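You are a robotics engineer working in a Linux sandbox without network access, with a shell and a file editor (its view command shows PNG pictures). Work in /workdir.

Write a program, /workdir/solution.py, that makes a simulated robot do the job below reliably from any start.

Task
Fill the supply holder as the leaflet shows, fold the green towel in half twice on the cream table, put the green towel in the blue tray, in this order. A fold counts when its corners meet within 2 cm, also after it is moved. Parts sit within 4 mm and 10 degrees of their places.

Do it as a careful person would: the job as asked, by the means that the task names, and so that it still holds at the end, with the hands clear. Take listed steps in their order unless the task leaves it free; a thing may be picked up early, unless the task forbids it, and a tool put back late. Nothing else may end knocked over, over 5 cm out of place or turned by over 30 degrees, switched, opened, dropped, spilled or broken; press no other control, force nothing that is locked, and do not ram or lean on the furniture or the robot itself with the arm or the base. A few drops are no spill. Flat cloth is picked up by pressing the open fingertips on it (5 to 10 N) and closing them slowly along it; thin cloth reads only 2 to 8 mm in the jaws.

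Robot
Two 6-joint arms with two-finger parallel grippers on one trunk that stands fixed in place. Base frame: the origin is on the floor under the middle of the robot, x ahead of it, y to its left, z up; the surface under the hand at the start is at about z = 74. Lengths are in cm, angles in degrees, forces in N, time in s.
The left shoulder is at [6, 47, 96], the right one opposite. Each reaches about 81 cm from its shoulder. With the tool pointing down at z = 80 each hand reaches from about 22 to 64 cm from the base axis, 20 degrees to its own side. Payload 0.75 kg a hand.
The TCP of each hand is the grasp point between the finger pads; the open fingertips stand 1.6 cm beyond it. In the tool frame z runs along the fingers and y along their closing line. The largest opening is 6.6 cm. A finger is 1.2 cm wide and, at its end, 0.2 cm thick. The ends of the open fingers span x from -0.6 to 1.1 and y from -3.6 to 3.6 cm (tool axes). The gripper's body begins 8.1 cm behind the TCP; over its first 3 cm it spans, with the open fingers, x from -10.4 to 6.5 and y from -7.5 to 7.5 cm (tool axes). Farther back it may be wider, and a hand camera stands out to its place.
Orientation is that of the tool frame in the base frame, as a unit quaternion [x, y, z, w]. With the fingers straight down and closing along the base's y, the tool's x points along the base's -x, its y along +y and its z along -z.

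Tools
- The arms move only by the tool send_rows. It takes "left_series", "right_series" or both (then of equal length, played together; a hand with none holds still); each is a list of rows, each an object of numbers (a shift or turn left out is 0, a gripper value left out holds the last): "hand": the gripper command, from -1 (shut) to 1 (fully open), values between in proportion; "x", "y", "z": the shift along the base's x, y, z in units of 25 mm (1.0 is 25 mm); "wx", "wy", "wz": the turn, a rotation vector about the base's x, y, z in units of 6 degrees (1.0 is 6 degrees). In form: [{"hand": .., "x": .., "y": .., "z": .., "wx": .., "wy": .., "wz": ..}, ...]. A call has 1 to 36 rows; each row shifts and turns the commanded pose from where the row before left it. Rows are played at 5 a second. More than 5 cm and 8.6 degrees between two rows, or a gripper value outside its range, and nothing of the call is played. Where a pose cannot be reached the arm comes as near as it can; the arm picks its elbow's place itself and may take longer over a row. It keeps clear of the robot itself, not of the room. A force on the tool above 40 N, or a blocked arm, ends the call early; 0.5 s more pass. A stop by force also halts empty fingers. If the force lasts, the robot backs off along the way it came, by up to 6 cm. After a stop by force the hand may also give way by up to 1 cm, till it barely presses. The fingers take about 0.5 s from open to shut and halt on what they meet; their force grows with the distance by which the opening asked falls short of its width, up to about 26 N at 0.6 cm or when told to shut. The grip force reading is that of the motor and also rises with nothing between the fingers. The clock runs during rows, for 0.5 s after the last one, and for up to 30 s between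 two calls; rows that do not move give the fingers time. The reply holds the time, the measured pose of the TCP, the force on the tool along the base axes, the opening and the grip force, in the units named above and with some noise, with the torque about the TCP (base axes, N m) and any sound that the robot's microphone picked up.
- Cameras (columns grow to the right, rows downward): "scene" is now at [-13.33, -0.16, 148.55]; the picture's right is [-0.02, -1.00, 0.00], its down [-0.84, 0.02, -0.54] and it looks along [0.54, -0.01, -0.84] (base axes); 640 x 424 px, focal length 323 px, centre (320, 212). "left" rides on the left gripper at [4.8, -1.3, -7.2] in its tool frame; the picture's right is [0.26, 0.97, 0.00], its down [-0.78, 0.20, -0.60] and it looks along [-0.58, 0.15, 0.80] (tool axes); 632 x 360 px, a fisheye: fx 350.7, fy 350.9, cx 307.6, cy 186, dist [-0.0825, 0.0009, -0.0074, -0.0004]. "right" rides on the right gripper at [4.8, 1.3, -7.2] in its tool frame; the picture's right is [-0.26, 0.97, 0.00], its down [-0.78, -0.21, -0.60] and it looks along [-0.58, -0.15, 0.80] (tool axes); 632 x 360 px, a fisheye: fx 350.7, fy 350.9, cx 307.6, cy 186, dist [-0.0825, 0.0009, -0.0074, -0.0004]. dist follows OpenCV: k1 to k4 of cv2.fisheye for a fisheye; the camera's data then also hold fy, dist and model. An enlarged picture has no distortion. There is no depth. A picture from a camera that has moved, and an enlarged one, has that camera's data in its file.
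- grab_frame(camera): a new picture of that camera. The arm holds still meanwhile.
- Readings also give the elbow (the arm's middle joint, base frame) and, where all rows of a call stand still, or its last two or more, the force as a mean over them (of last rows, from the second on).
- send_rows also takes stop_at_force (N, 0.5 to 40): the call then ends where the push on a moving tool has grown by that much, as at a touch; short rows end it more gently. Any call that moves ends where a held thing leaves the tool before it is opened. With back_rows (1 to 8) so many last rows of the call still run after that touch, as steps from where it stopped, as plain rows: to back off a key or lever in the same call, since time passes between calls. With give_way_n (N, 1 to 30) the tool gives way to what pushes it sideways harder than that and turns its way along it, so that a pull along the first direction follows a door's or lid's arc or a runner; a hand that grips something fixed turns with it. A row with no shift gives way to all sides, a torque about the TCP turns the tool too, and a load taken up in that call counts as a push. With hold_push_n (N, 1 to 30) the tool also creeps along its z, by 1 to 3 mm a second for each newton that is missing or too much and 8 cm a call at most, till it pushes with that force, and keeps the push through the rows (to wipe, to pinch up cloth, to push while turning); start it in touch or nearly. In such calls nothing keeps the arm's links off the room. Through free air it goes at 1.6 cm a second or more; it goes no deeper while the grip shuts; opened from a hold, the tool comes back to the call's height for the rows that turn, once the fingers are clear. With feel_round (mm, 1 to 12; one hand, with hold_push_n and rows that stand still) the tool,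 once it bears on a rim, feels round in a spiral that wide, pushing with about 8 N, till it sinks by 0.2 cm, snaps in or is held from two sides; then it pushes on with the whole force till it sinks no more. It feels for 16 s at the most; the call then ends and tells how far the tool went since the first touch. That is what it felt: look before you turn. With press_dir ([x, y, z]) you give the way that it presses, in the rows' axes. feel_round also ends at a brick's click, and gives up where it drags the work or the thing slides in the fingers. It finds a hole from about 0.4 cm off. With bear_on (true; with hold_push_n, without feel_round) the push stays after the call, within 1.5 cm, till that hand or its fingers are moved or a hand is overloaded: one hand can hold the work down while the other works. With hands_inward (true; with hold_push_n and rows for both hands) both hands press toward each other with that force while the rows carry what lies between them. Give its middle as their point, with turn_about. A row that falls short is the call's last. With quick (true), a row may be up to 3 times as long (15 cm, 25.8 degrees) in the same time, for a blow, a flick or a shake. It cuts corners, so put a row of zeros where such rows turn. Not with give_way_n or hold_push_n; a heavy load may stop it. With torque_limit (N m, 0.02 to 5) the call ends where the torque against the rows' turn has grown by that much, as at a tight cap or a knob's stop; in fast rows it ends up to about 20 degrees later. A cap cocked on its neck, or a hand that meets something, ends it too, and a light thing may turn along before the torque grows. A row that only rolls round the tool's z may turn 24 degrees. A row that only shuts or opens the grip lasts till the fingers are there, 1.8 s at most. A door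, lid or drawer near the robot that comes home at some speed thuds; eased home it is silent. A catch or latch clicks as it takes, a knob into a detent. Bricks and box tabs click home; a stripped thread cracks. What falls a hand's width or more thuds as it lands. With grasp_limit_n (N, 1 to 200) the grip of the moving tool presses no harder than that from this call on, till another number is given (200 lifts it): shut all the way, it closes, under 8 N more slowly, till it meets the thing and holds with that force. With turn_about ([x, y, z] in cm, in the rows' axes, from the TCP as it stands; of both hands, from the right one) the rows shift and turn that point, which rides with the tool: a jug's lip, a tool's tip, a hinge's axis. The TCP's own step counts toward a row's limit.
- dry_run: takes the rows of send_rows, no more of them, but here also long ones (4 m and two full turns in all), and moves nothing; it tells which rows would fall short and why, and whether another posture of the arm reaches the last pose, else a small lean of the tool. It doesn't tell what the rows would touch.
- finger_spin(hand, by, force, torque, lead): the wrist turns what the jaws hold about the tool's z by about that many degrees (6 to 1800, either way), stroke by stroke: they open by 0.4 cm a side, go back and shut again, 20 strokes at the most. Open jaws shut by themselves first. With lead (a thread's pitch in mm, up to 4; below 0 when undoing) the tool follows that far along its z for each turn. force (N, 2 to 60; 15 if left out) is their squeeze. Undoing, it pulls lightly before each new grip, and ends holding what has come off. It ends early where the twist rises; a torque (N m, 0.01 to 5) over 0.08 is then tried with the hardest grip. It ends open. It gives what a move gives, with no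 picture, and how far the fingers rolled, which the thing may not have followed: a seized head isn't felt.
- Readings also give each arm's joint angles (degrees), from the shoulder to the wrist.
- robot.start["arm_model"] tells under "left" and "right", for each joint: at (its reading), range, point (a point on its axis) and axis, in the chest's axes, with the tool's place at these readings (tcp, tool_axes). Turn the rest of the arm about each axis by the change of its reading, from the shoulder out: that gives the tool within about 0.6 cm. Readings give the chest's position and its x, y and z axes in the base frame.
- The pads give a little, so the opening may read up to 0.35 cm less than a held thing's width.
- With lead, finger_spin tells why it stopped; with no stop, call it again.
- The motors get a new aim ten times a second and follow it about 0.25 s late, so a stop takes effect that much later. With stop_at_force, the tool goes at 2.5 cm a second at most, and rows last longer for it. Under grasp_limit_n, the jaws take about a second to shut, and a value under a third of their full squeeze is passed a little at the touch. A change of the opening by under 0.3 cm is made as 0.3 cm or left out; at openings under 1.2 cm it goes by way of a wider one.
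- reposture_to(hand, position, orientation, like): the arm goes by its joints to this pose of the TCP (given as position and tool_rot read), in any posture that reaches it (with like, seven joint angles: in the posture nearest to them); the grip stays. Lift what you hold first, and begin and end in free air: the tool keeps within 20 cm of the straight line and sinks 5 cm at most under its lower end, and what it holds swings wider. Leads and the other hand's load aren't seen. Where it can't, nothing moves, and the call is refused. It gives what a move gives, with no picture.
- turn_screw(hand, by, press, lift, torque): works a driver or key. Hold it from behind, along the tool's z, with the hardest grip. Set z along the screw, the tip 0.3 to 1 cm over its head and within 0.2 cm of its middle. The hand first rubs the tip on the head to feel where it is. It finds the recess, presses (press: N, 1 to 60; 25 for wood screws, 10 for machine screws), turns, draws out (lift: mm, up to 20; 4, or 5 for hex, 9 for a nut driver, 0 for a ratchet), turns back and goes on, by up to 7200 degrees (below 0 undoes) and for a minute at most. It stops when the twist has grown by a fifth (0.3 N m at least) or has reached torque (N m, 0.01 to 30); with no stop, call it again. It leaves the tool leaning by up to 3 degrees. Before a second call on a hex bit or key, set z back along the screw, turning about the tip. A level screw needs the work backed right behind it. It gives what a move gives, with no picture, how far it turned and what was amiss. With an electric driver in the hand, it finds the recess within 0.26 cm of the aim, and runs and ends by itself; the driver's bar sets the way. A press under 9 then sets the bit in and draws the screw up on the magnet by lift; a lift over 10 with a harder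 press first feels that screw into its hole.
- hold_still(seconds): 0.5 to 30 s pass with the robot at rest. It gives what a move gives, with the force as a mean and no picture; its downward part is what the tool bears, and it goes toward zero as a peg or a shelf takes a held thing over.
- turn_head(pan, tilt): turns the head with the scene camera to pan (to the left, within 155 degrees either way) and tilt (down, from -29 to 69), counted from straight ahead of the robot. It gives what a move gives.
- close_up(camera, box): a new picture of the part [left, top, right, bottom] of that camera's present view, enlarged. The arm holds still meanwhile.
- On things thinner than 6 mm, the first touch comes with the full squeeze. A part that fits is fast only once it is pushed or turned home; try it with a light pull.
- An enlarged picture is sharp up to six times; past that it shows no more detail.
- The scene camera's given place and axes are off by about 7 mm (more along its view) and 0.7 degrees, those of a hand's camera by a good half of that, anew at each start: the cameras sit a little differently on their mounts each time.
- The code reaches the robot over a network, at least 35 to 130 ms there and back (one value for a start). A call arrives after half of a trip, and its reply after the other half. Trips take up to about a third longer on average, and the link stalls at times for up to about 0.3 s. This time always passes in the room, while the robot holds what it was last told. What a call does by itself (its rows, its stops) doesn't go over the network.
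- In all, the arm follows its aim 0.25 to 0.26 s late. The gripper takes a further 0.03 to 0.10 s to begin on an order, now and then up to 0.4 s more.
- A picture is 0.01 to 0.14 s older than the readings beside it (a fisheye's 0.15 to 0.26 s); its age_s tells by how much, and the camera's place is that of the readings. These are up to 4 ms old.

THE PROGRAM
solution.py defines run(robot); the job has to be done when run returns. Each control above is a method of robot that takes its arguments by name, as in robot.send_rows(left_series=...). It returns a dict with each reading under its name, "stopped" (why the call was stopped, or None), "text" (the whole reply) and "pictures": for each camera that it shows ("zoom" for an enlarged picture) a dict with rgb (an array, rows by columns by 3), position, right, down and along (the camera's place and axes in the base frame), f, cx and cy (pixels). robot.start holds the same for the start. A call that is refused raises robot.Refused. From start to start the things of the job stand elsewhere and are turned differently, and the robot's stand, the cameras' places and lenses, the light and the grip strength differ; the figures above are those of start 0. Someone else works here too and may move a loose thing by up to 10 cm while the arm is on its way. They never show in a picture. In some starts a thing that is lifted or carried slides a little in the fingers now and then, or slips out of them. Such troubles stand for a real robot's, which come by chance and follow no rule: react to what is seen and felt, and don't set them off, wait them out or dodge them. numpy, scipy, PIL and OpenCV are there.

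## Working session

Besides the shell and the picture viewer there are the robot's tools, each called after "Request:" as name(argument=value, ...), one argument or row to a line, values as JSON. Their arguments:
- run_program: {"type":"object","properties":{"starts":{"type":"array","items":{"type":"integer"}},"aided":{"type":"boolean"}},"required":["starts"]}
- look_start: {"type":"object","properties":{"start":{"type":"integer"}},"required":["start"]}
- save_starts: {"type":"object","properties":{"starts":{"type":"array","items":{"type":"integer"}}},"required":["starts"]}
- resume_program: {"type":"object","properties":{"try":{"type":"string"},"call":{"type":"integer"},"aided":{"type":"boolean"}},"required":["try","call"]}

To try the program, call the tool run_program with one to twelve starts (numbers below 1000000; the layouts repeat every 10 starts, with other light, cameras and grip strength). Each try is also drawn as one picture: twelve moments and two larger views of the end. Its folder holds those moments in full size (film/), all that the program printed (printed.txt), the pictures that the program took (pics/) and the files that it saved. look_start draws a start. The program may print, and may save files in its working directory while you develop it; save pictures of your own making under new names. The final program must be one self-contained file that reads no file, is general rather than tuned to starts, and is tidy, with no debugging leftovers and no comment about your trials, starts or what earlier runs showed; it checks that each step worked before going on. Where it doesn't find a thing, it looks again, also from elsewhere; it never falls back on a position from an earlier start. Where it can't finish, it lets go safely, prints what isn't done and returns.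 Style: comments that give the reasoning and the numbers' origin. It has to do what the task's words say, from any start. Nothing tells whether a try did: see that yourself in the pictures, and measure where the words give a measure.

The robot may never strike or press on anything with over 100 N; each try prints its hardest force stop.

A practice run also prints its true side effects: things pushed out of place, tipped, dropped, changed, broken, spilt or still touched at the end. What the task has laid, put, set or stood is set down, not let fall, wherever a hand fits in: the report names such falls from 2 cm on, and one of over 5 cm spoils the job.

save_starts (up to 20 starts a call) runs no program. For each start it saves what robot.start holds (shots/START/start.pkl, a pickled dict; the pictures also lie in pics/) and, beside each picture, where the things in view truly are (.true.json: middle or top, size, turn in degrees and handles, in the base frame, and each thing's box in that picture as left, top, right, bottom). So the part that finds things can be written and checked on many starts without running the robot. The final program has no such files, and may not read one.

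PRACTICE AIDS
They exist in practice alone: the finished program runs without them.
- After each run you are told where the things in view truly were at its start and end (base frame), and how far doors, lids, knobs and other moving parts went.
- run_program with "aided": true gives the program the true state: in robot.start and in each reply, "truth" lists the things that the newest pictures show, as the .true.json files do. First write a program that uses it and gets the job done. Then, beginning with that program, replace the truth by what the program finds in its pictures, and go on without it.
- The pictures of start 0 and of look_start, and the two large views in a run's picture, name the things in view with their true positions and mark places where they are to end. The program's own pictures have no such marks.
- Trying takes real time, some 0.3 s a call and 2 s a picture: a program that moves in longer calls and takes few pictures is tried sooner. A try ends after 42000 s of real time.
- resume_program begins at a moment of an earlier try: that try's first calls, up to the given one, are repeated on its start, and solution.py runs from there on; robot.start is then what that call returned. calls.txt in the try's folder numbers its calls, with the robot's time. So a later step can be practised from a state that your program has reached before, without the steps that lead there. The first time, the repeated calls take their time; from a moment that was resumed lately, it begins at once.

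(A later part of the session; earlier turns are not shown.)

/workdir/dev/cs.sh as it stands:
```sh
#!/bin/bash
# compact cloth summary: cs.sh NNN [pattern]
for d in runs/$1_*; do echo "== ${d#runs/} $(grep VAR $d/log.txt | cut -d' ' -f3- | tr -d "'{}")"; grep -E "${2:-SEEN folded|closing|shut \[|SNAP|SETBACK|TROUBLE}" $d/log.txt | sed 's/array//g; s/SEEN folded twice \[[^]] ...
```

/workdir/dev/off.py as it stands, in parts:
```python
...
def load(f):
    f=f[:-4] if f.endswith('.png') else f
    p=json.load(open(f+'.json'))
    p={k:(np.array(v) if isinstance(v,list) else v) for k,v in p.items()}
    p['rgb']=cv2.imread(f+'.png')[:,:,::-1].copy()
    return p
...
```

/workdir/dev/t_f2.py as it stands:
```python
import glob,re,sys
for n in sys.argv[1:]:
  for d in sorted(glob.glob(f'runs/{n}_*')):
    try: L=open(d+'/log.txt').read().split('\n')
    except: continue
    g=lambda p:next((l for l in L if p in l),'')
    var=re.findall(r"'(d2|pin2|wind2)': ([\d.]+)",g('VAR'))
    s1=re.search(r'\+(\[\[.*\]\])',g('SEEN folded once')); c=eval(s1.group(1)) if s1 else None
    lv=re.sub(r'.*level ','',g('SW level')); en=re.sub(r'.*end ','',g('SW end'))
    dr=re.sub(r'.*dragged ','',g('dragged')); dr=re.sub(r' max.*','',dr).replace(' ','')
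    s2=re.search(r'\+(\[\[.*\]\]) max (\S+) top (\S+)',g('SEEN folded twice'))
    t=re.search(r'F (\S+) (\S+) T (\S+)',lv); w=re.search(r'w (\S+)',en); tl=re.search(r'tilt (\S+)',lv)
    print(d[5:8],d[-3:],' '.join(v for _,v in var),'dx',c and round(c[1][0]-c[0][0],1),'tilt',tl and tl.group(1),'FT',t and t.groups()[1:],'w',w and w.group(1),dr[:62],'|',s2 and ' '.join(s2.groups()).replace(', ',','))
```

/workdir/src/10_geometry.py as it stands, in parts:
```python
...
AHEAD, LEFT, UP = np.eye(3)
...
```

Request:
run_program(
  starts=[310,311,313,314,315,317,318,319],
  aided=true,
)

```text
start 310: the program ran to its end; ended at 181 s after 151 calls; force stops 0; side effects: none; picture: runs/075_start310/film.png
truly, at the start (base frame, cm): green wire spool middle [43.4, 43.2, 75.5], turned -92.0 degrees; red wire spool middle [40.3, 54.5, 75.5], turned -176.0 degrees; black wire spool middle [36.3, 27.5, 75.5], turned -26.0 degrees; glue bottle middle [49.8, 50.3, 77.9], turned -51.0 degrees; blue fuse jar middle [36.3, 34.7, 76.1], turned -118.0 degrees; yellow grease pot middle [34.6, 42.6, 75.6], turned 12.0 degrees; green towel middle [42.1, 2.2, 74.1], its own corners [[26.1, 21.8, 74.1], [29.5, -18.2, 74.1], [57.2, -16.9, 74.1], [53.8, 23.1, 74.1]], 100% lying open; cream table top [60.0, 1.5, 74.0], turned -90.0 degrees; towel tray top [45.0, -33.0, 74.4], turned -90.0 degrees; blue tray middle [45.0, -33.0, 75.7], turned -90.0 degrees
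truly, at the end (base frame, cm): green wire spool middle [43.4, 43.2, 75.5], turned -92.0 degrees; red wire spool middle [40.3, 54.5, 75.5], turned -176.0 degrees; black wire spool middle [36.3, 27.5, 75.5], turned -26.0 degrees; glue bottle middle [49.8, 50.3, 77.9], turned -51.0 degrees; blue fuse jar middle [36.3, 34.7, 76.1], turned -118.0 degrees; yellow grease pot middle [34.6, 42.6, 75.6], turned 12.0 degrees; green towel middle [44.7, -32.6, 75.0], its own corners [[37.5, -41.2, 74.5], [36.3, -40.7, 74.5], [36.0, -39.9, 75.3], [39.1, -40.6, 74.5]], 28% lying open; cream table top [60.0, 1.5, 74.0], turned -90.0 degrees; towel tray top [45.0, -33.0, 74.4], turned -90.0 degrees; blue tray middle [45.0, -33.0, 75.7], turned -90.0 degrees
All done.

start 311: the program ran to its end; ended at 186 s after 150 calls; force stops 0; side effects: none; picture: runs/075_start311/film.png
truly, at the start (base frame, cm): green wire spool middle [42.2, 47.9, 75.5], turned -106.0 degrees; red wire spool middle [43.5, 39.5, 75.5], turned 169.0 degrees; black wire spool middle [41.1, 29.8, 75.5], turned 156.0 degrees; glue bottle middle [32.7, 34.9, 77.9], turned -107.0 degrees; blue fuse jar middle [29.2, 43.0, 76.1], turned 176.0 degrees; yellow grease pot middle [32.2, 53.2, 75.6], turned 138.0 degrees; green towel middle [50.4, 0.6, 74.1], its own corners [[35.0, 20.6, 74.1], [37.2, -19.4, 74.1], [64.9, -19.0, 74.1], [62.7, 21.1, 74.1]], 100% lying open; cream table top [60.0, 1.5, 74.0], turned -90.0 degrees; towel tray top [45.0, -33.0, 74.4], turned -90.0 degrees; blue tray middle [45.0, -33.0, 75.7], turned -90.0 degrees; leaflet middle [76.0, 32.2, 87.3], turned -95.0 degrees
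truly, at the end (base frame, cm): green wire spool middle [42.2, 47.9, 75.5], turned -106.0 degrees; red wire spool middle [43.5, 39.5, 75.5], turned 169.0 degrees; black wire spool middle [41.1, 29.8, 75.5], turned 156.0 degrees; glue bottle middle [32.7, 34.9, 77.9], turned -107.0 degrees; blue fuse jar middle [29.2, 43.0, 76.1], turned 176.0 degrees; yellow grease pot middle [32.2, 53.2, 75.6], turned 138.0 degrees; green towel middle [46.3, -32.7, 75.0], its own corners [[38.4, -39.8, 74.5], [37.1, -40.2, 74.5], [37.1, -40.2, 74.8], [38.0, -37.9, 74.5]], 27% lying open; cream table top [60.0, 1.5, 74.0], turned -90.0 degrees; towel tray top [45.0, -33.0, 74.4], turned -90.0 degrees; blue tray middle [45.0, -33.0, 75.7], turned -90.0 degrees
All done.

start 313: the program ran to its end; ended at 185 s after 150 calls; force stops 0; side effects: none; picture: runs/075_start313/film.png
truly, at the start (base frame, cm): green wire spool middle [32.6, 54.3, 75.5], turned -175.0 degrees; red wire spool middle [37.7, 35.2, 75.5], turned -91.0 degrees; black wire spool middle [39.2, 27.8, 75.5], turned 89.0 degrees; glue bottle middle [47.2, 51.1, 77.9], turned -42.0 degrees; blue fuse jar middle [44.4, 42.1, 76.1], turned -132.0 degrees; yellow grease pot middle [30.3, 42.2, 75.6], turned -99.0 degrees; green towel middle [46.2, -1.3, 74.1], its own corners [[30.3, 18.3, 74.1], [33.5, -21.7, 74.1], [61.2, -20.5, 74.1], [58.0, 19.5, 74.1]], 100% lying open; cream table top [60.0, 1.5, 74.0], turned -90.0 degrees; towel tray top [45.0, -33.0, 74.4], turned -90.0 degrees; blue tray middle [45.0, -33.0, 75.7], turned -90.0 degrees
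truly, at the end (base frame, cm): green wire spool middle [32.6, 54.3, 75.5], turned -175.0 degrees; red wire spool middle [37.7, 35.2, 75.5], turned -91.0 degrees; black wire spool middle [39.2, 27.8, 75.5], turned 89.0 degrees; glue bottle middle [47.2, 51.1, 77.9], turned -42.0 degrees; blue fuse jar middle [44.4, 42.1, 76.1], turned -132.0 degrees; yellow grease pot middle [30.3, 42.2, 75.6], turned -99.0 degrees; green towel middle [46.4, -33.4, 75.1], its own corners [[35.9, -39.4, 74.5], [35.9, -39.2, 74.7], [36.2, -37.9, 75.2], [37.7, -37.1, 74.5]], 28% lying open; cream table top [60.0, 1.5, 74.0], turned -90.0 degrees; towel tray top [45.0, -33.0, 74.4], turned -90.0 degrees; blue tray middle [45.0, -33.0, 75.7], turned -90.0 degrees
All done.

start 314: the program ran to its end; ended at 183 s after 151 calls; force stops 0; side effects: none; picture: runs/075_start314/film.png
truly, at the start (base frame, cm): green wire spool middle [44.1, 29.9, 75.5], turned 84.0 degrees; red wire spool middle [34.8, 27.6, 75.5], turned 148.0 degrees; black wire spool middle [34.0, 43.8, 75.5], turned 72.0 degrees; glue bottle middle [42.9, 53.7, 77.9], turned -149.0 degrees; blue fuse jar middle [55.1, 51.4, 76.1], turned 86.0 degrees; yellow grease pot middle [30.4, 36.1, 75.6], turned 148.0 degrees; green towel middle [47.6, -1.1, 74.1], its own corners [[31.8, 18.6, 74.1], [34.8, -21.4, 74.1], [62.5, -20.4, 74.1], [59.5, 19.6, 74.1]], 100% lying open; cream table top [60.0, 1.5, 74.0], turned -90.0 degrees; towel tray top [45.0, -33.0, 74.4], turned -90.0 degrees; blue tray middle [45.0, -33.0, 75.7], turned -90.0 degrees
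truly, at the end (base frame, cm): green wire spool middle [44.1, 29.9, 75.5], turned 84.0 degrees; red wire spool middle [34.8, 27.6, 75.5], turned 148.0 degrees; black wire spool middle [34.0, 43.8, 75.5], turned 72.0 degrees; glue bottle middle [42.9, 53.7, 77.9], turned -149.0 degrees; blue fuse jar middle [55.1, 51.4, 76.1], turned 86.0 degrees; yellow grease pot middle [30.4, 36.1, 75.6], turned 148.0 degrees; green towel middle [45.9, -33.1, 74.8], its own corners [[36.9, -40.7, 74.5], [37.1, -40.5, 74.7], [36.8, -39.1, 75.3], [38.6, -39.8, 74.5]], 27% lying open; cream table top [60.0, 1.5, 74.0], turned -90.0 degrees; towel tray top [45.0, -33.0, 74.4], turned -90.0 degrees; blue tray middle [45.0, -33.0, 75.7], turned -90.0 degrees
All done.

start 315: the program ran to its end; ended at 180 s after 150 calls; force stops 0; side effects: none; picture: runs/075_start315/film.png
truly, at the start (base frame, cm): green wire spool middle [48.8, 53.8, 75.5], turned -96.0 degrees; red wire spool middle [43.6, 30.4, 75.5], turned 112.0 degrees; black wire spool middle [36.6, 29.2, 75.5], turned -179.0 degrees; glue bottle middle [39.0, 47.2, 77.9], turned -130.0 degrees; blue fuse jar middle [27.7, 30.0, 76.1], turned -71.0 degrees; yellow grease pot middle [38.2, 39.0, 75.6], turned 31.0 degrees; green towel middle [50.7, 0.0, 74.1], its own corners [[35.8, 20.4, 74.1], [37.0, -19.7, 74.1], [64.7, -19.9, 74.1], [63.5, 20.2, 74.1]], 100% lying open; cream table top [60.0, 1.5, 74.0], turned -90.0 degrees; towel tray top [45.0, -33.0, 74.4], turned -90.0 degrees; blue tray middle [45.0, -33.0, 75.7], turned -90.0 degrees
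truly, at the end (base frame, cm): green wire spool middle [48.8, 53.8, 75.5], turned -96.0 degrees; red wire spool middle [43.6, 30.4, 75.5], turned 112.0 degrees; black wire spool middle [36.6, 29.2, 75.5], turned -179.0 degrees; glue bottle middle [39.0, 47.2, 77.9], turned -130.0 degrees; blue fuse jar middle [27.7, 30.0, 76.1], turned -71.0 degrees; yellow grease pot middle [38.2, 39.0, 75.6], turned 31.0 degrees; green towel middle [45.5, -32.8, 74.9], its own corners [[37.1, -40.7, 74.5], [37.3, -40.9, 74.6], [37.1, -40.2, 75.0], [38.6, -40.0, 74.5]], 27% lying open; cream table top [60.0, 1.5, 74.0], turned -90.0 degrees; towel tray top [45.0, -33.0, 74.4], turned -90.0 degrees; blue tray middle [45.0, -33.0, 75.7], turned -90.0 degrees
All done.

start 317: the program ran to its end; ended at 188 s after 151 calls; force stops 0; side effects: none; picture: runs/075_start317/film.png
truly, at the start (base frame, cm): green wire spool middle [46.6, 47.4, 75.5], turned 171.0 degrees; red wire spool middle [42.5, 29.0, 75.5], turned -100.0 degrees; black wire spool middle [51.5, 30.7, 75.5], turned -166.0 degrees; glue bottle middle [49.1, 37.0, 77.9], turned -175.0 degrees; blue fuse jar middle [42.7, 37.4, 76.1], turned 32.0 degrees; yellow grease pot middle [62.8, 51.9, 75.6], turned 32.0 degrees; green towel middle [52.9, -1.1, 74.1], its own corners [[37.3, 18.7, 74.1], [40.0, -21.3, 74.1], [67.6, -20.5, 74.1], [65.0, 19.5, 74.1]], 100% lying open; cream table top [70.0, 1.5, 74.0], turned -90.0 degrees; towel tray top [55.0, -33.0, 74.4], turned -90.0 degrees; blue tray middle [55.0, -33.0, 75.7], turned -90.0 degrees
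truly, at the end (base frame, cm): green wire spool middle [46.6, 47.4, 75.5], turned 171.0 degrees; red wire spool middle [42.5, 29.0, 75.5], turned -100.0 degrees; black wire spool middle [51.5, 30.7, 75.5], turned -166.0 degrees; glue bottle middle [49.1, 37.0, 77.9], turned -175.0 degrees; blue fuse jar middle [42.7, 37.4, 76.1], turned 32.0 degrees; yellow grease pot middle [62.8, 51.9, 75.6], turned 32.0 degrees; green towel middle [56.0, -32.8, 74.9], its own corners [[47.1, -40.7, 74.5], [47.3, -40.2, 74.7], [47.2, -39.7, 75.1], [48.6, -40.1, 74.5]], 27% lying open; cream table top [70.0, 1.5, 74.0], turned -90.0 degrees; towel tray top [55.0, -33.0, 74.4], turned -90.0 degrees
All done.

start 318: the program ran to its end; ended at 192 s after 150 calls; force stops 0; side effects: none; picture: runs/075_start318/film.png
truly, at the start (base frame, cm): green wire spool middle [39.6, 51.2, 75.5], turned 84.0 degrees; red wire spool middle [38.2, 42.1, 75.5], turned 133.0 degrees; black wire spool middle [41.4, 32.9, 75.5], turned 86.0 degrees; glue bottle middle [31.3, 30.3, 77.9], turned 83.0 degrees; blue fuse jar middle [29.2, 47.0, 76.1], turned -40.0 degrees; yellow grease pot middle [50.5, 53.5, 75.6], turned 106.0 degrees; green towel middle [48.8, 1.0, 74.1], its own corners [[30.9, 18.9, 74.1], [38.4, -20.6, 74.1], [65.8, -16.5, 74.1], [58.3, 22.9, 74.1]], 100% lying open; cream table top [60.0, 1.5, 74.0], turned -90.0 degrees; towel tray top [45.0, -33.0, 74.4], turned -90.0 degrees; blue tray middle [45.0, -33.0, 75.7], turned -90.0 degrees
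truly, at the end (base frame, cm): green wire spool middle [39.6, 51.2, 75.5], turned 84.0 degrees; red wire spool middle [38.2, 42.1, 75.5], turned 133.0 degrees; black wire spool middle [41.4, 32.9, 75.5], turned 86.0 degrees; glue bottle middle [31.3, 30.3, 77.9], turned 83.0 degrees; blue fuse jar middle [29.2, 47.0, 76.1], turned -40.0 degrees; yellow grease pot middle [50.5, 53.5, 75.6], turned 106.0 degrees; green towel middle [46.0, -33.3, 74.9], its own corners [[36.3, -40.0, 74.5], [36.6, -40.0, 74.7], [36.6, -39.3, 74.9], [37.9, -39.5, 74.5]], 27% lying open; cream table top [60.0, 1.5, 74.0], turned -90.0 degrees; towel tray top [45.0, -33.0, 74.4], turned -90.0 degrees; blue tray middle [45.0, -33.0, 75.7], turned -90.0 degrees
All done.

start 319: the program ran to its end; ended at 193 s after 150 calls; force stops 0; side effects: none; picture: runs/075_start319/film.png
truly, at the start (base frame, cm): green wire spool middle [34.6, 45.2, 75.5], turned -155.0 degrees; red wire spool middle [45.6, 41.2, 75.5], turned 103.0 degrees; black wire spool middle [43.0, 30.3, 75.5], turned 171.0 degrees; glue bottle middle [30.0, 38.4, 77.9], turned 22.0 degrees; blue fuse jar middle [39.7, 55.8, 76.1], turned 141.0 degrees; yellow grease pot middle [34.4, 28.7, 75.6], turned -28.0 degrees; green towel middle [44.9, -0.4, 74.1], its own corners [[27.9, 18.3, 74.1], [33.4, -21.4, 74.1], [60.9, -18.7, 74.1], [55.5, 21.0, 74.1]], 100% lying open; cream table top [60.0, 1.5, 74.0], turned -90.0 degrees; towel tray top [45.0, -33.0, 74.4], turned -90.0 degrees; blue tray middle [45.0, -33.0, 75.7], turned -90.0 degrees
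truly, at the end (base frame, cm): green wire spool middle [34.6, 45.2, 75.5], turned -155.0 degrees; red wire spool middle [45.6, 41.2, 75.5], turned 103.0 degrees; black wire spool middle [43.0, 30.3, 75.5], turned 171.0 degrees; glue bottle middle [30.0, 38.4, 77.9], turned 22.0 degrees; blue fuse jar middle [39.7, 55.8, 76.1], turned 141.0 degrees; yellow grease pot middle [34.4, 28.7, 75.6], turned -28.0 degrees; green towel middle [45.3, -32.8, 75.3], its own corners [[34.5, -38.4, 74.5], [34.9, -37.3, 75.0], [37.2, -37.2, 75.4], [35.7, -37.9, 74.8]], 27% lying open; cream table top [60.0, 1.5, 74.0], turned -90.0 degrees; towel tray top [45.0, -33.0, 74.4], turned -90.0 degrees; blue tray middle [45.0, -33.0, 75.7], turned -90.0 degrees
All done.
```

```bash
cd /workdir; python3 dev/t_f2.py 075 | tr -d "'" | cut -c1-200; dev/cs.sh 075 " turn| shift| down|REC (opened|shut|patted|lifted)|SW |SETBACK|TROUBLE" 130 | sed 's/\[[0-9.]*,[-0-9.]*,[789][0-9.]*\]+//' | grep -v "shut 1\|SW end w 0.[2-7].* tilt \(9\|10\)\."
```

```text
075 310  dx 0.6 tilt 1.8 FT (16.2, -0.03) w 0.29 0[30.7,0.5,74.2]+[[2.7,-32.2,17.3],[4.6,-32.2,15.4],[0.3,-1.2, | [[0.5,0.0,0.2],[1.0,-0.4,1.3],[0.3,-1.3,-0.1]] 1.8 76.1
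075 311  dx 0.5 tilt 1.6 FT (15.7, -0.3) w 0.73 0[31.4,-0.1,74.3]+[[3.7,-30.9,18.1],[5.3,-30.9,15.2],[1.2,-0.3 | [[-0.1,0.0,0.2],[0.1,-0.8,1.0],[1.2,-0.3,-0.2]] 1.7 76.9
075 313  dx 0.8 tilt 1.9 FT (15.5, 0.33) w 0.35 0[28.8,-1.2,74.2]+[[5.0,-30.5,17.7],[7.1,-30.7,15.4],[1.5,-0.6 | [[0.0,-0.4,0.1],[1.5,-1.1,1.0],[1.5,-0.6,-0.1]] 2.1 76.8
075 314  dx 1.2 tilt 1.6 FT (17.4, -0.11) w 0.61 0[31.0,1.8,74.2]+[[3.2,-32.3,17.3],[5.3,-32.1,15.2],[0.4,-1.3, | [[-0.1,-0.6,0.2],[1.1,-0.8,1.1],[0.3,-1.3,-0.2]] 1.7 76.2
075 315  dx 0.7 tilt 1.8 FT (16.8, 0.53) w 0.76 0[30.5,-0.1,74.2]+[[2.9,-32.3,17.3],[4.6,-32.3,15.4],[0.4,-1.4 | [[-0.1,-1.1,0.3],[0.4,-1.3,1.1],[0.4,-1.4,-0.1]] 1.7 76.3
075 317  dx 0.3 tilt 1.7 FT (15.6, 0.34) w 0.3 0[36.4,-0.8,74.3]+[[3.3,-32.8,16.5],[5.4,-33.0,14.2],[0.2,-0.8 | [[0.5,-0.8,0.2],[0.4,-1.1,1.0],[0.1,-0.9,-0.1]] 1.5 76.2
075 318  dx 0.5 tilt 1.7 FT (17.3, 0.17) w 0.3 0[31.8,-0.2,74.2]+[[2.7,-32.9,16.9],[4.2,-32.8,15.1],[0.5,-1.1 | [[0.2,-0.3,0.2],[0.6,-0.5,1.1],[0.5,-1.1,-0.2]] 1.4 76.3
075 319  dx 0.9 tilt 1.7 FT (16.8, 0.46) w 0.29 0[28.7,-0.7,74.3]+[[5.6,-28.4,20.7],[5.7,-30.8,14.8],[1.1,-0.8 | [[2.2,1.2,0.0],[2.5,-0.8,2.8],[1.1,-0.8,-0.2]] 3.8 79.1
== 075_start310 pats: (-5.3, -6.5)
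SW level w 5.92 tilt 1.8 in 5.47 out -0.44 F 3.0 16.2 T -0.03
turn -2.0 end [37.38 -0.49 74. ]
shift 1991 0.9929548416993297 [0.1 0. 0. ] [[0.8,-5.7,7.8],[2.4,-10.8,5.7],[0.3,-1.2,-0.1]] max 12.4 top 82.3
down [-0.3 -3.62 1.61]
REC opened 4 6.4 [[0.7,0.0,0.2],[1.4,-0.7,1.9],[0.3,-1.3,-0.1]] max 2.5 top 76.2
REC patted 6 0.0 [[0.5,0.0,0.2],[1.0,-0.4,1.3],[0.3,-1.3,-0.1]] max 1.8 top 76.1
SW level w 6.43 tilt 3.4 in 5.77 out -0.65 F -2.8 16.8 T 0.04
SW end w 0.8 tilt 7.4 in 5.9 out 5.1 F 9.2 17.0 T -0.04
REC shut 8 0.8 [[0.6,-0.1,0.2],[0.1,-0.9,5.0],[0.5,-0.4,0.7]] max 5.1 top 79.3
REC opened 11 6.37 [[-0.2,-1.3,0.5],[-0.7,-0.5,3.6],[1.1,0.5,0.7]] max 3.7 top 78.3
REC lifted 12 6.4 [[-0.3,0.1,-0.3],[-2.1,0.6,2.1],[0.7,1.4,1.0]] max 3.1 top 77.2
REC patted 14 0.0 [[-1.1,0.5,0.0],[-1.5,1.3,1.1],[1.5,0.6,0.0]] max 3.3 top 77.2
REC patted 16 0.0 [[-1.2,0.5,0.0],[-1.5,1.3,0.8],[1.6,0.6,0.0]] max 3.3 top 77.2
== 075_start311 pats: (-6.3, -5.2)
SW level w 6.02 tilt 1.6 in 5.54 out -0.48 F 3.1 15.7 T -0.3
turn 3.2 end [35.95 -1.35 74. ]
shift 1866 0.9815360509050111 [0.1 0. 0. ] [[1.1,-9.1,8.1],[3.4,-11.2,5.6],[1.2,-0.3,-0.2]] max 13.0 top 82.4
down [ 0.2 -3.8 1.48]
REC opened 4 6.43 [[0.3,0.0,1.0],[0.5,-0.9,1.6],[1.2,-0.3,-0.2]] max 2.0 top 77.0
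REC patted 6 0.0 [[-0.1,0.0,0.2],[0.1,-0.8,1.0],[1.2,-0.3,-0.2]] max 1.7 top 76.9
SW level w 6.51 tilt 3.7 in 5.77 out -0.72 F -3.2 17.0 T 0.12
SW end w 0.77 tilt 7.9 in 6.03 out 5.27 F 7.6 16.7 T 0.02
REC shut 8 0.77 [[0.0,0.1,0.3],[-0.2,0.2,5.0],[1.1,-0.1,0.0]] max 5.2 top 79.2
REC opened 11 6.43 [[-1.4,-0.5,0.0],[-1.7,-0.6,0.9],[-0.7,1.7,0.0]] max 2.7 top 77.1
REC lifted 12 6.44 [[-1.4,-0.5,0.0],[-1.6,-0.5,0.6],[-0.6,1.7,0.0]] max 2.5 top 77.1
REC patted 14 0.0 [[-1.4,-0.4,0.0],[-1.4,-0.4,0.3],[-0.5,1.8,0.0]] max 2.4 top 77.1
REC patted 16 0.0 [[-1.3,-0.4,0.0],[-1.3,-0.4,0.3],[-0.4,1.9,0.0]] max 2.5 top 77.1
== 075_start313 pats: (-5.3, -6.5)
SW level w 6.03 tilt 1.9 in 5.61 out -0.41 F 4.0 15.5 T 0.33
turn 7.3 end [34.57 -1.81 74. ]
shift 1810 0.9884101021935393 [ 0.1 -0.1 0. ] [[1.5,-8.7,7.9],[3.3,-10.3,5.7],[1.5,-0.6,-0.1]] max 12.2 top 82.4
down [ 0.62 -3.88 1.61]
REC opened 4 6.47 [[0.0,-0.3,0.2],[3.8,-4.7,3.7],[1.5,-0.7,0.0]] max 7.1 top 77.8
REC patted 6 0.0 [[0.0,-0.4,0.1],[1.5,-1.1,1.0],[1.5,-0.6,-0.1]] max 2.1 top 76.8
SW level w 6.5 tilt 3.6 in 5.79 out -0.7 F -2.1 17.1 T 0.12
SW end w 0.7 tilt 8.0 in 6.08 out 5.39 F 8.0 15.3 T -0.05
REC shut 8 0.7 [[-0.2,0.1,0.4],[1.0,0.2,4.4],[1.5,-0.2,-0.2]] max 4.6 top 78.7
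REC opened 11 6.41 [[0.2,-0.1,0.9],[-0.2,1.4,2.6],[0.2,2.5,-0.3]] max 3.1 top 77.7
REC lifted 12 6.44 [[-0.3,0.1,0.8],[-0.7,1.6,2.5],[0.1,2.6,-0.1]] max 3.0 top 77.6
REC patted 14 0.0 [[0.1,0.1,0.3],[0.3,1.4,1.3],[1.8,2.2,0.0]] max 2.8 top 77.3
REC patted 16 0.0 [[0.0,0.2,0.2],[0.3,1.5,0.7],[1.8,2.3,0.0]] max 2.9 top 77.1
== 075_start314 pats: (-5.3, -6.5)
SW level w 5.99 tilt 1.6 in 5.45 out -0.54 F 2.1 17.4 T -0.11
turn 0.0 end [37.37 -0.3 74. ]
shift 1675 0.9857332638888235 [0.1 0. 0. ] [[1.0,-7.4,8.1],[3.5,-11.0,5.1],[0.4,-1.3,-0.1]] max 12.6 top 82.3
down [-0.37 -3.69 1.57]
REC opened 4 6.5 [[0.2,-0.5,0.8],[2.5,-5.0,3.0],[0.3,-1.3,0.0]] max 6.3 top 77.1
REC patted 6 0.0 [[-0.1,-0.6,0.2],[1.1,-0.8,1.1],[0.3,-1.3,-0.2]] max 1.7 top 76.2
SW level w 6.41 tilt 3.8 in 5.91 out -0.49 F -3.2 15.5 T 0.21
SW end w 1.3 tilt 8.3 in 6.44 out 5.16 F 8.3 17.9 T -0.12
REC shut 8 1.3 [[0.0,0.3,0.4],[0.5,-0.9,5.0],[0.3,0.0,0.0]] max 5.1 top 79.1
REC opened 11 6.39 [[0.2,0.2,0.4],[-0.3,1.6,1.6],[1.5,1.0,0.0]] max 2.5 top 76.6
REC lifted 12 6.43 [[0.3,0.2,0.3],[-0.1,1.6,1.2],[1.6,1.0,0.0]] max 2.2 top 76.5
REC patted 14 0.0 [[0.3,0.1,0.2],[0.0,1.6,0.7],[1.7,0.9,0.0]] max 2.0 top 76.5
REC patted 16 0.0 [[0.2,0.2,0.2],[-0.1,1.6,0.8],[1.7,0.9,0.0]] max 2.1 top 76.4
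== 075_start315 pats: (-5.3, -6.5)
SW level w 6.04 tilt 1.8 in 5.53 out -0.51 F 1.7 16.8 T 0.53
turn 1.1 end [37.25 -0.08 74. ]
shift 1935 0.9824359703135753 [0.1 0. 0. ] [[0.3,-6.7,7.7],[2.4,-10.9,5.6],[0.4,-1.4,-0.1]] max 12.5 top 82.6
down [-0.07 -3.91 1.5 ]
REC opened 4 6.46 [[0.0,-1.1,0.4],[0.7,-1.3,1.7],[0.4,-1.4,0.0]] max 2.3 top 76.2
REC patted 6 0.0 [[-0.1,-1.1,0.3],[0.4,-1.3,1.1],[0.4,-1.4,-0.1]] max 1.7 top 76.3
SW level w 6.42 tilt 4.0 in 5.78 out -0.63 F -2.7 16.8 T 0.24
SW end w 0.74 tilt 8.1 in 5.98 out 5.25 F 8.1 16.7 T -0.12
REC shut 8 0.74 [[-0.4,0.9,3.7],[-0.1,0.2,4.0],[0.2,-0.1,-0.7]] max 4.7 top 78.8
REC opened 11 6.36 [[0.1,-0.2,0.3],[-0.3,0.5,0.8],[1.4,0.8,0.0]] max 1.9 top 76.7
REC lifted 12 6.4 [[0.1,-0.2,0.1],[-0.1,0.6,0.4],[1.5,0.8,0.0]] max 1.7 top 76.7
REC patted 14 0.0 [[0.2,-0.2,0.1],[0.0,0.5,0.5],[1.5,0.7,0.0]] max 1.7 top 76.7
REC patted 16 0.0 [[0.2,-0.2,0.1],[0.0,0.5,0.5],[1.5,0.7,0.0]] max 1.7 top 76.7
== 075_start317 pats: (-6.3, -5.2)
SW level w 6.01 tilt 1.7 in 5.48 out -0.53 F 1.7 15.6 T 0.34
turn -3.1 end [44.28 -0.1 74. ]
shift 1919 0.9915204152662982 [0. 0. 0.] [[0.6,-6.5,7.4],[1.9,-11.0,5.4],[0.2,-0.8,-0.1]] max 12.4 top 82.2
down [-0.37 -3.91 1.36]
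REC opened 4 6.48 [[0.6,-0.7,0.3],[0.8,-2.4,3.1],[0.2,-0.8,-0.1]] max 4.0 top 77.3
REC patted 6 0.0 [[0.5,-0.8,0.2],[0.4,-1.1,1.0],[0.1,-0.9,-0.1]] max 1.5 top 76.2
SW level w 6.47 tilt 4.0 in 5.9 out -0.56 F -5.6 17.2 T 0.32
SW end w 0.85 tilt 8.2 in 5.88 out 5.04 F 7.9 17.3 T -0.05
REC shut 8 0.85 [[0.5,0.1,0.3],[0.2,0.5,4.4],[0.2,-0.1,-0.4]] max 4.8 top 79.0
REC opened 11 6.35 [[0.0,0.5,0.3],[-0.3,0.8,1.5],[1.2,0.8,0.0]] max 2.1 top 76.7
REC lifted 12 6.38 [[0.1,0.5,0.2],[-0.1,1.0,1.4],[1.3,0.7,0.0]] max 2.0 top 76.6
REC patted 14 0.0 [[0.3,0.5,0.2],[0.1,1.0,0.6],[1.5,0.6,0.0]] max 1.6 top 76.6
REC patted 16 0.0 [[0.2,0.5,0.2],[0.1,1.0,0.6],[1.5,0.6,0.0]] max 1.6 top 76.6
== 075_start318 pats: (-6.3, -5.2)
SW level w 5.97 tilt 1.7 in 5.65 out -0.31 F 3.1 17.3 T 0.17
turn 1.1 end [36.28 -0.18 74. ]
shift 1887 0.9860969238268938 [0.1 0. 0. ] [[0.4,-6.9,8.1],[2.6,-11.0,5.6],[0.5,-1.1,-0.1]] max 12.6 top 82.3
down [ 0.01 -3.72 1.65]
REC opened 4 6.48 [[0.3,-0.2,0.2],[0.9,-0.6,1.8],[0.5,-1.1,-0.1]] max 2.1 top 76.4
REC patted 6 0.0 [[0.2,-0.3,0.2],[0.6,-0.5,1.1],[0.5,-1.1,-0.2]] max 1.4 top 76.3
SW level w 6.45 tilt 3.9 in 5.96 out -0.47 F -3.7 17.0 T 0.27
SW end w 0.92 tilt 8.2 in 6.35 out 5.44 F 7.9 15.8 T -0.1
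REC shut 8 0.92 [[0.1,0.1,0.4],[0.5,0.3,2.0],[0.6,-0.3,-1.0]] max 3.1 top 78.9
REC opened 11 6.4 [[0.3,0.1,0.4],[0.4,0.7,0.6],[1.5,0.6,0.0]] max 1.6 top 76.6
REC lifted 12 6.45 [[0.3,0.1,0.3],[0.4,0.7,0.5],[1.5,0.5,0.0]] max 1.6 top 76.6
REC patted 14 0.0 [[0.3,0.0,0.2],[0.3,0.7,0.4],[1.6,0.4,0.0]] max 1.6 top 76.7
REC patted 16 0.0 [[0.3,0.0,0.2],[0.3,0.7,0.4],[1.6,0.5,0.0]] max 1.7 top 76.7
== 075_start319 pats: (-5.3, -6.5)
SW level w 6.03 tilt 1.7 in 5.74 out -0.29 F 1.4 16.8 T 0.46
turn 7.3 end [34.05 -0.9 74. ]
shift 1604 0.9893267118905572 [0.1 0. 0. ] [[2.6,-5.5,9.3],[4.3,-10.9,5.9],[1.1,-0.8,-0.2]] max 13.1 top 83.6
down [ 0.26 -3.82 1.5 ]
REC opened 4 6.45 [[3.1,1.1,0.5],[4.5,-6.9,1.8],[1.1,-0.7,-0.2]] max 8.4 top 79.1
REC patted 6 0.0 [[2.2,1.2,0.0],[2.5,-0.8,2.8],[1.1,-0.8,-0.2]] max 3.8 top 79.1
SW level w 6.5 tilt 3.7 in 6.02 out -0.46 F -2.2 17.0 T 0.0
SW end w 0.86 tilt 8.4 in 6.4 out 5.55 F 7.2 17.5 T -0.1
REC shut 8 0.86 [[0.9,-0.1,1.1],[1.4,-0.7,3.2],[1.0,-0.2,0.7]] max 3.6 top 78.8
REC opened 11 6.4 [[-1.0,1.1,0.9],[1.3,1.6,1.7],[-0.7,2.6,0.8]] max 2.8 top 80.1
REC lifted 12 6.42 [[-0.6,1.2,0.3],[1.5,1.4,1.9],[-0.6,0.9,-0.1]] max 2.9 top 80.2
REC patted 14 0.0 [[-0.4,1.2,0.6],[1.8,1.5,1.2],[0.0,0.8,-0.5]] max 2.6 top 80.3
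REC patted 16 0.0 [[0.4,1.1,0.5],[2.7,1.2,0.9],[1.2,0.5,0.3]] max 3.1 top 80.3
```

```bash
cd /workdir
cat dev/ik.py; python3 - <<'E'
import pickle
s=pickle.load(open('shots/1/start.pkl','rb')); m=s['arm_model']['right']
for k in m: print(k,m[k])
E
ls runs/074_start306 runs/074_start306/film | head -50
```

```text
import sys,pickle,numpy as np
sys.path.insert(0,'/workdir')
src=''.join(open(f'/workdir/src/{n}').read() for n in ('10_geometry.py','20_robot.py'))
exec(src)
np.set_printoptions(precision=1,suppress=True,linewidth=200)
class Rb: start=pickle.load(open('/workdir/shots/1/start.pkl','rb'))
rig=Rig(Rb)
def tips(p,R): return (np.asarray(p,float)-TIP*R[:,2],R)
def track(arm,poses,show=True):
    ang=np.array(arm.reading('joint angles'),float); p0,R0,_=arm._kinematics(ang); out=[]
    for p1,R1 in poses:
        w=rotvec(R1@R0.T)
        for s in np.linspace(0,1,12)[1:]:
            pos,axes=p0+(p1-p0)*s,rot(w*s)@R0
            for _ in range(30):
                tcp,tool,J=arm._kinematics(ang); miss=np.r_[rotvec(axes@tool.T),pos-tcp]
                if norm(miss)<.05: break
                st=np.linalg.solve(J.T@J+1e-4*np.eye(6),J.T@miss); ang[arm.JOINTS]+=st/max(1,abs(st).max()/10)
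        p0,R0=p1,R1; out.append(ang.copy())
        if show: print(p1,ang,round(norm(miss),1))
    return out
if __name__=='__main__':
    for fl in (0,180):
      for xt in (40,55):
        print('flip',fl,xt)
        T=lambda x,y,z,yaw,l=0:tips([x+xt-45,y,74+z],rot([0,0,yaw])@rot([l,0,0])@rot([0,0,fl])@DOWN)
        pre=[T(38,-10,15,-90*(fl>0)+180*(fl>0)*0,0)] if False else []
        if fl: pre=[tips([38,-10,90],rot([0,0,90])@DOWN)]
        track(rig.right,pre+[T(38,-3,0,0,4),T(46,-16,24,-45,10),T(54,-34,23,-90,15),T(49,-34,12,-90,30),T(44,-34,8,-90,40),T(40,-34,5.5,-90,48)])
at [57.12, 40.23, 0.0, 47.88, 0.01, 93.33, 56.64]
range [[-175.0, 175.0], [-104.0, 70.0], [0.0, 0.0], [2.0, 178.0], [-175.0, 175.0], [-105.0, 126.0], [-175.0, 175.0]]
point [[6.0, -47.0, -4.81], [6.0, -47.0, 0.0], [6.0, -47.0, 0.0], [18.99, -26.91, 19.06], [29.84, -10.12, 19.72], [35.27, -1.73, 20.05], [35.12, -1.95, 9.58]]
axis [[0.0, 0.0, 1.0], [-0.8398, 0.5429, 0.0], [0.0, 0.0, 0.0], [-0.8398, 0.5429, 0.0], [0.5426, 0.8393, 0.033], [-0.8398, 0.5429, 0.0002], [-0.0138, -0.0209, -0.9997]]
slides [False, False, False, False, False, False, False]
tcp [35.0, -2.15, 0.08]
tool_axes [[-0.9999, -0.0073, 0.0131], [-0.0076, 0.9998, -0.0208], [-0.013, -0.0209, -0.9997]]
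runs/074_start306:
cal.pkl
calls.txt
film
film.png
k001.jpg
k002.jpg
k003.jpg
k004.jpg
k005.jpg
k006.jpg
k007.jpg
k008.jpg
k009.jpg
log.txt
pics
printed.txt
rec.pkl
solution.py

runs/074_start306/film:
00_0s.png
01_6s.png
02_22s.png
03_45s.png
04_63s.png
05_78s.png
06_90s.png
07_102s.png
08_114s.png
09_137s.png
10_155s.png
11_169s.png
```

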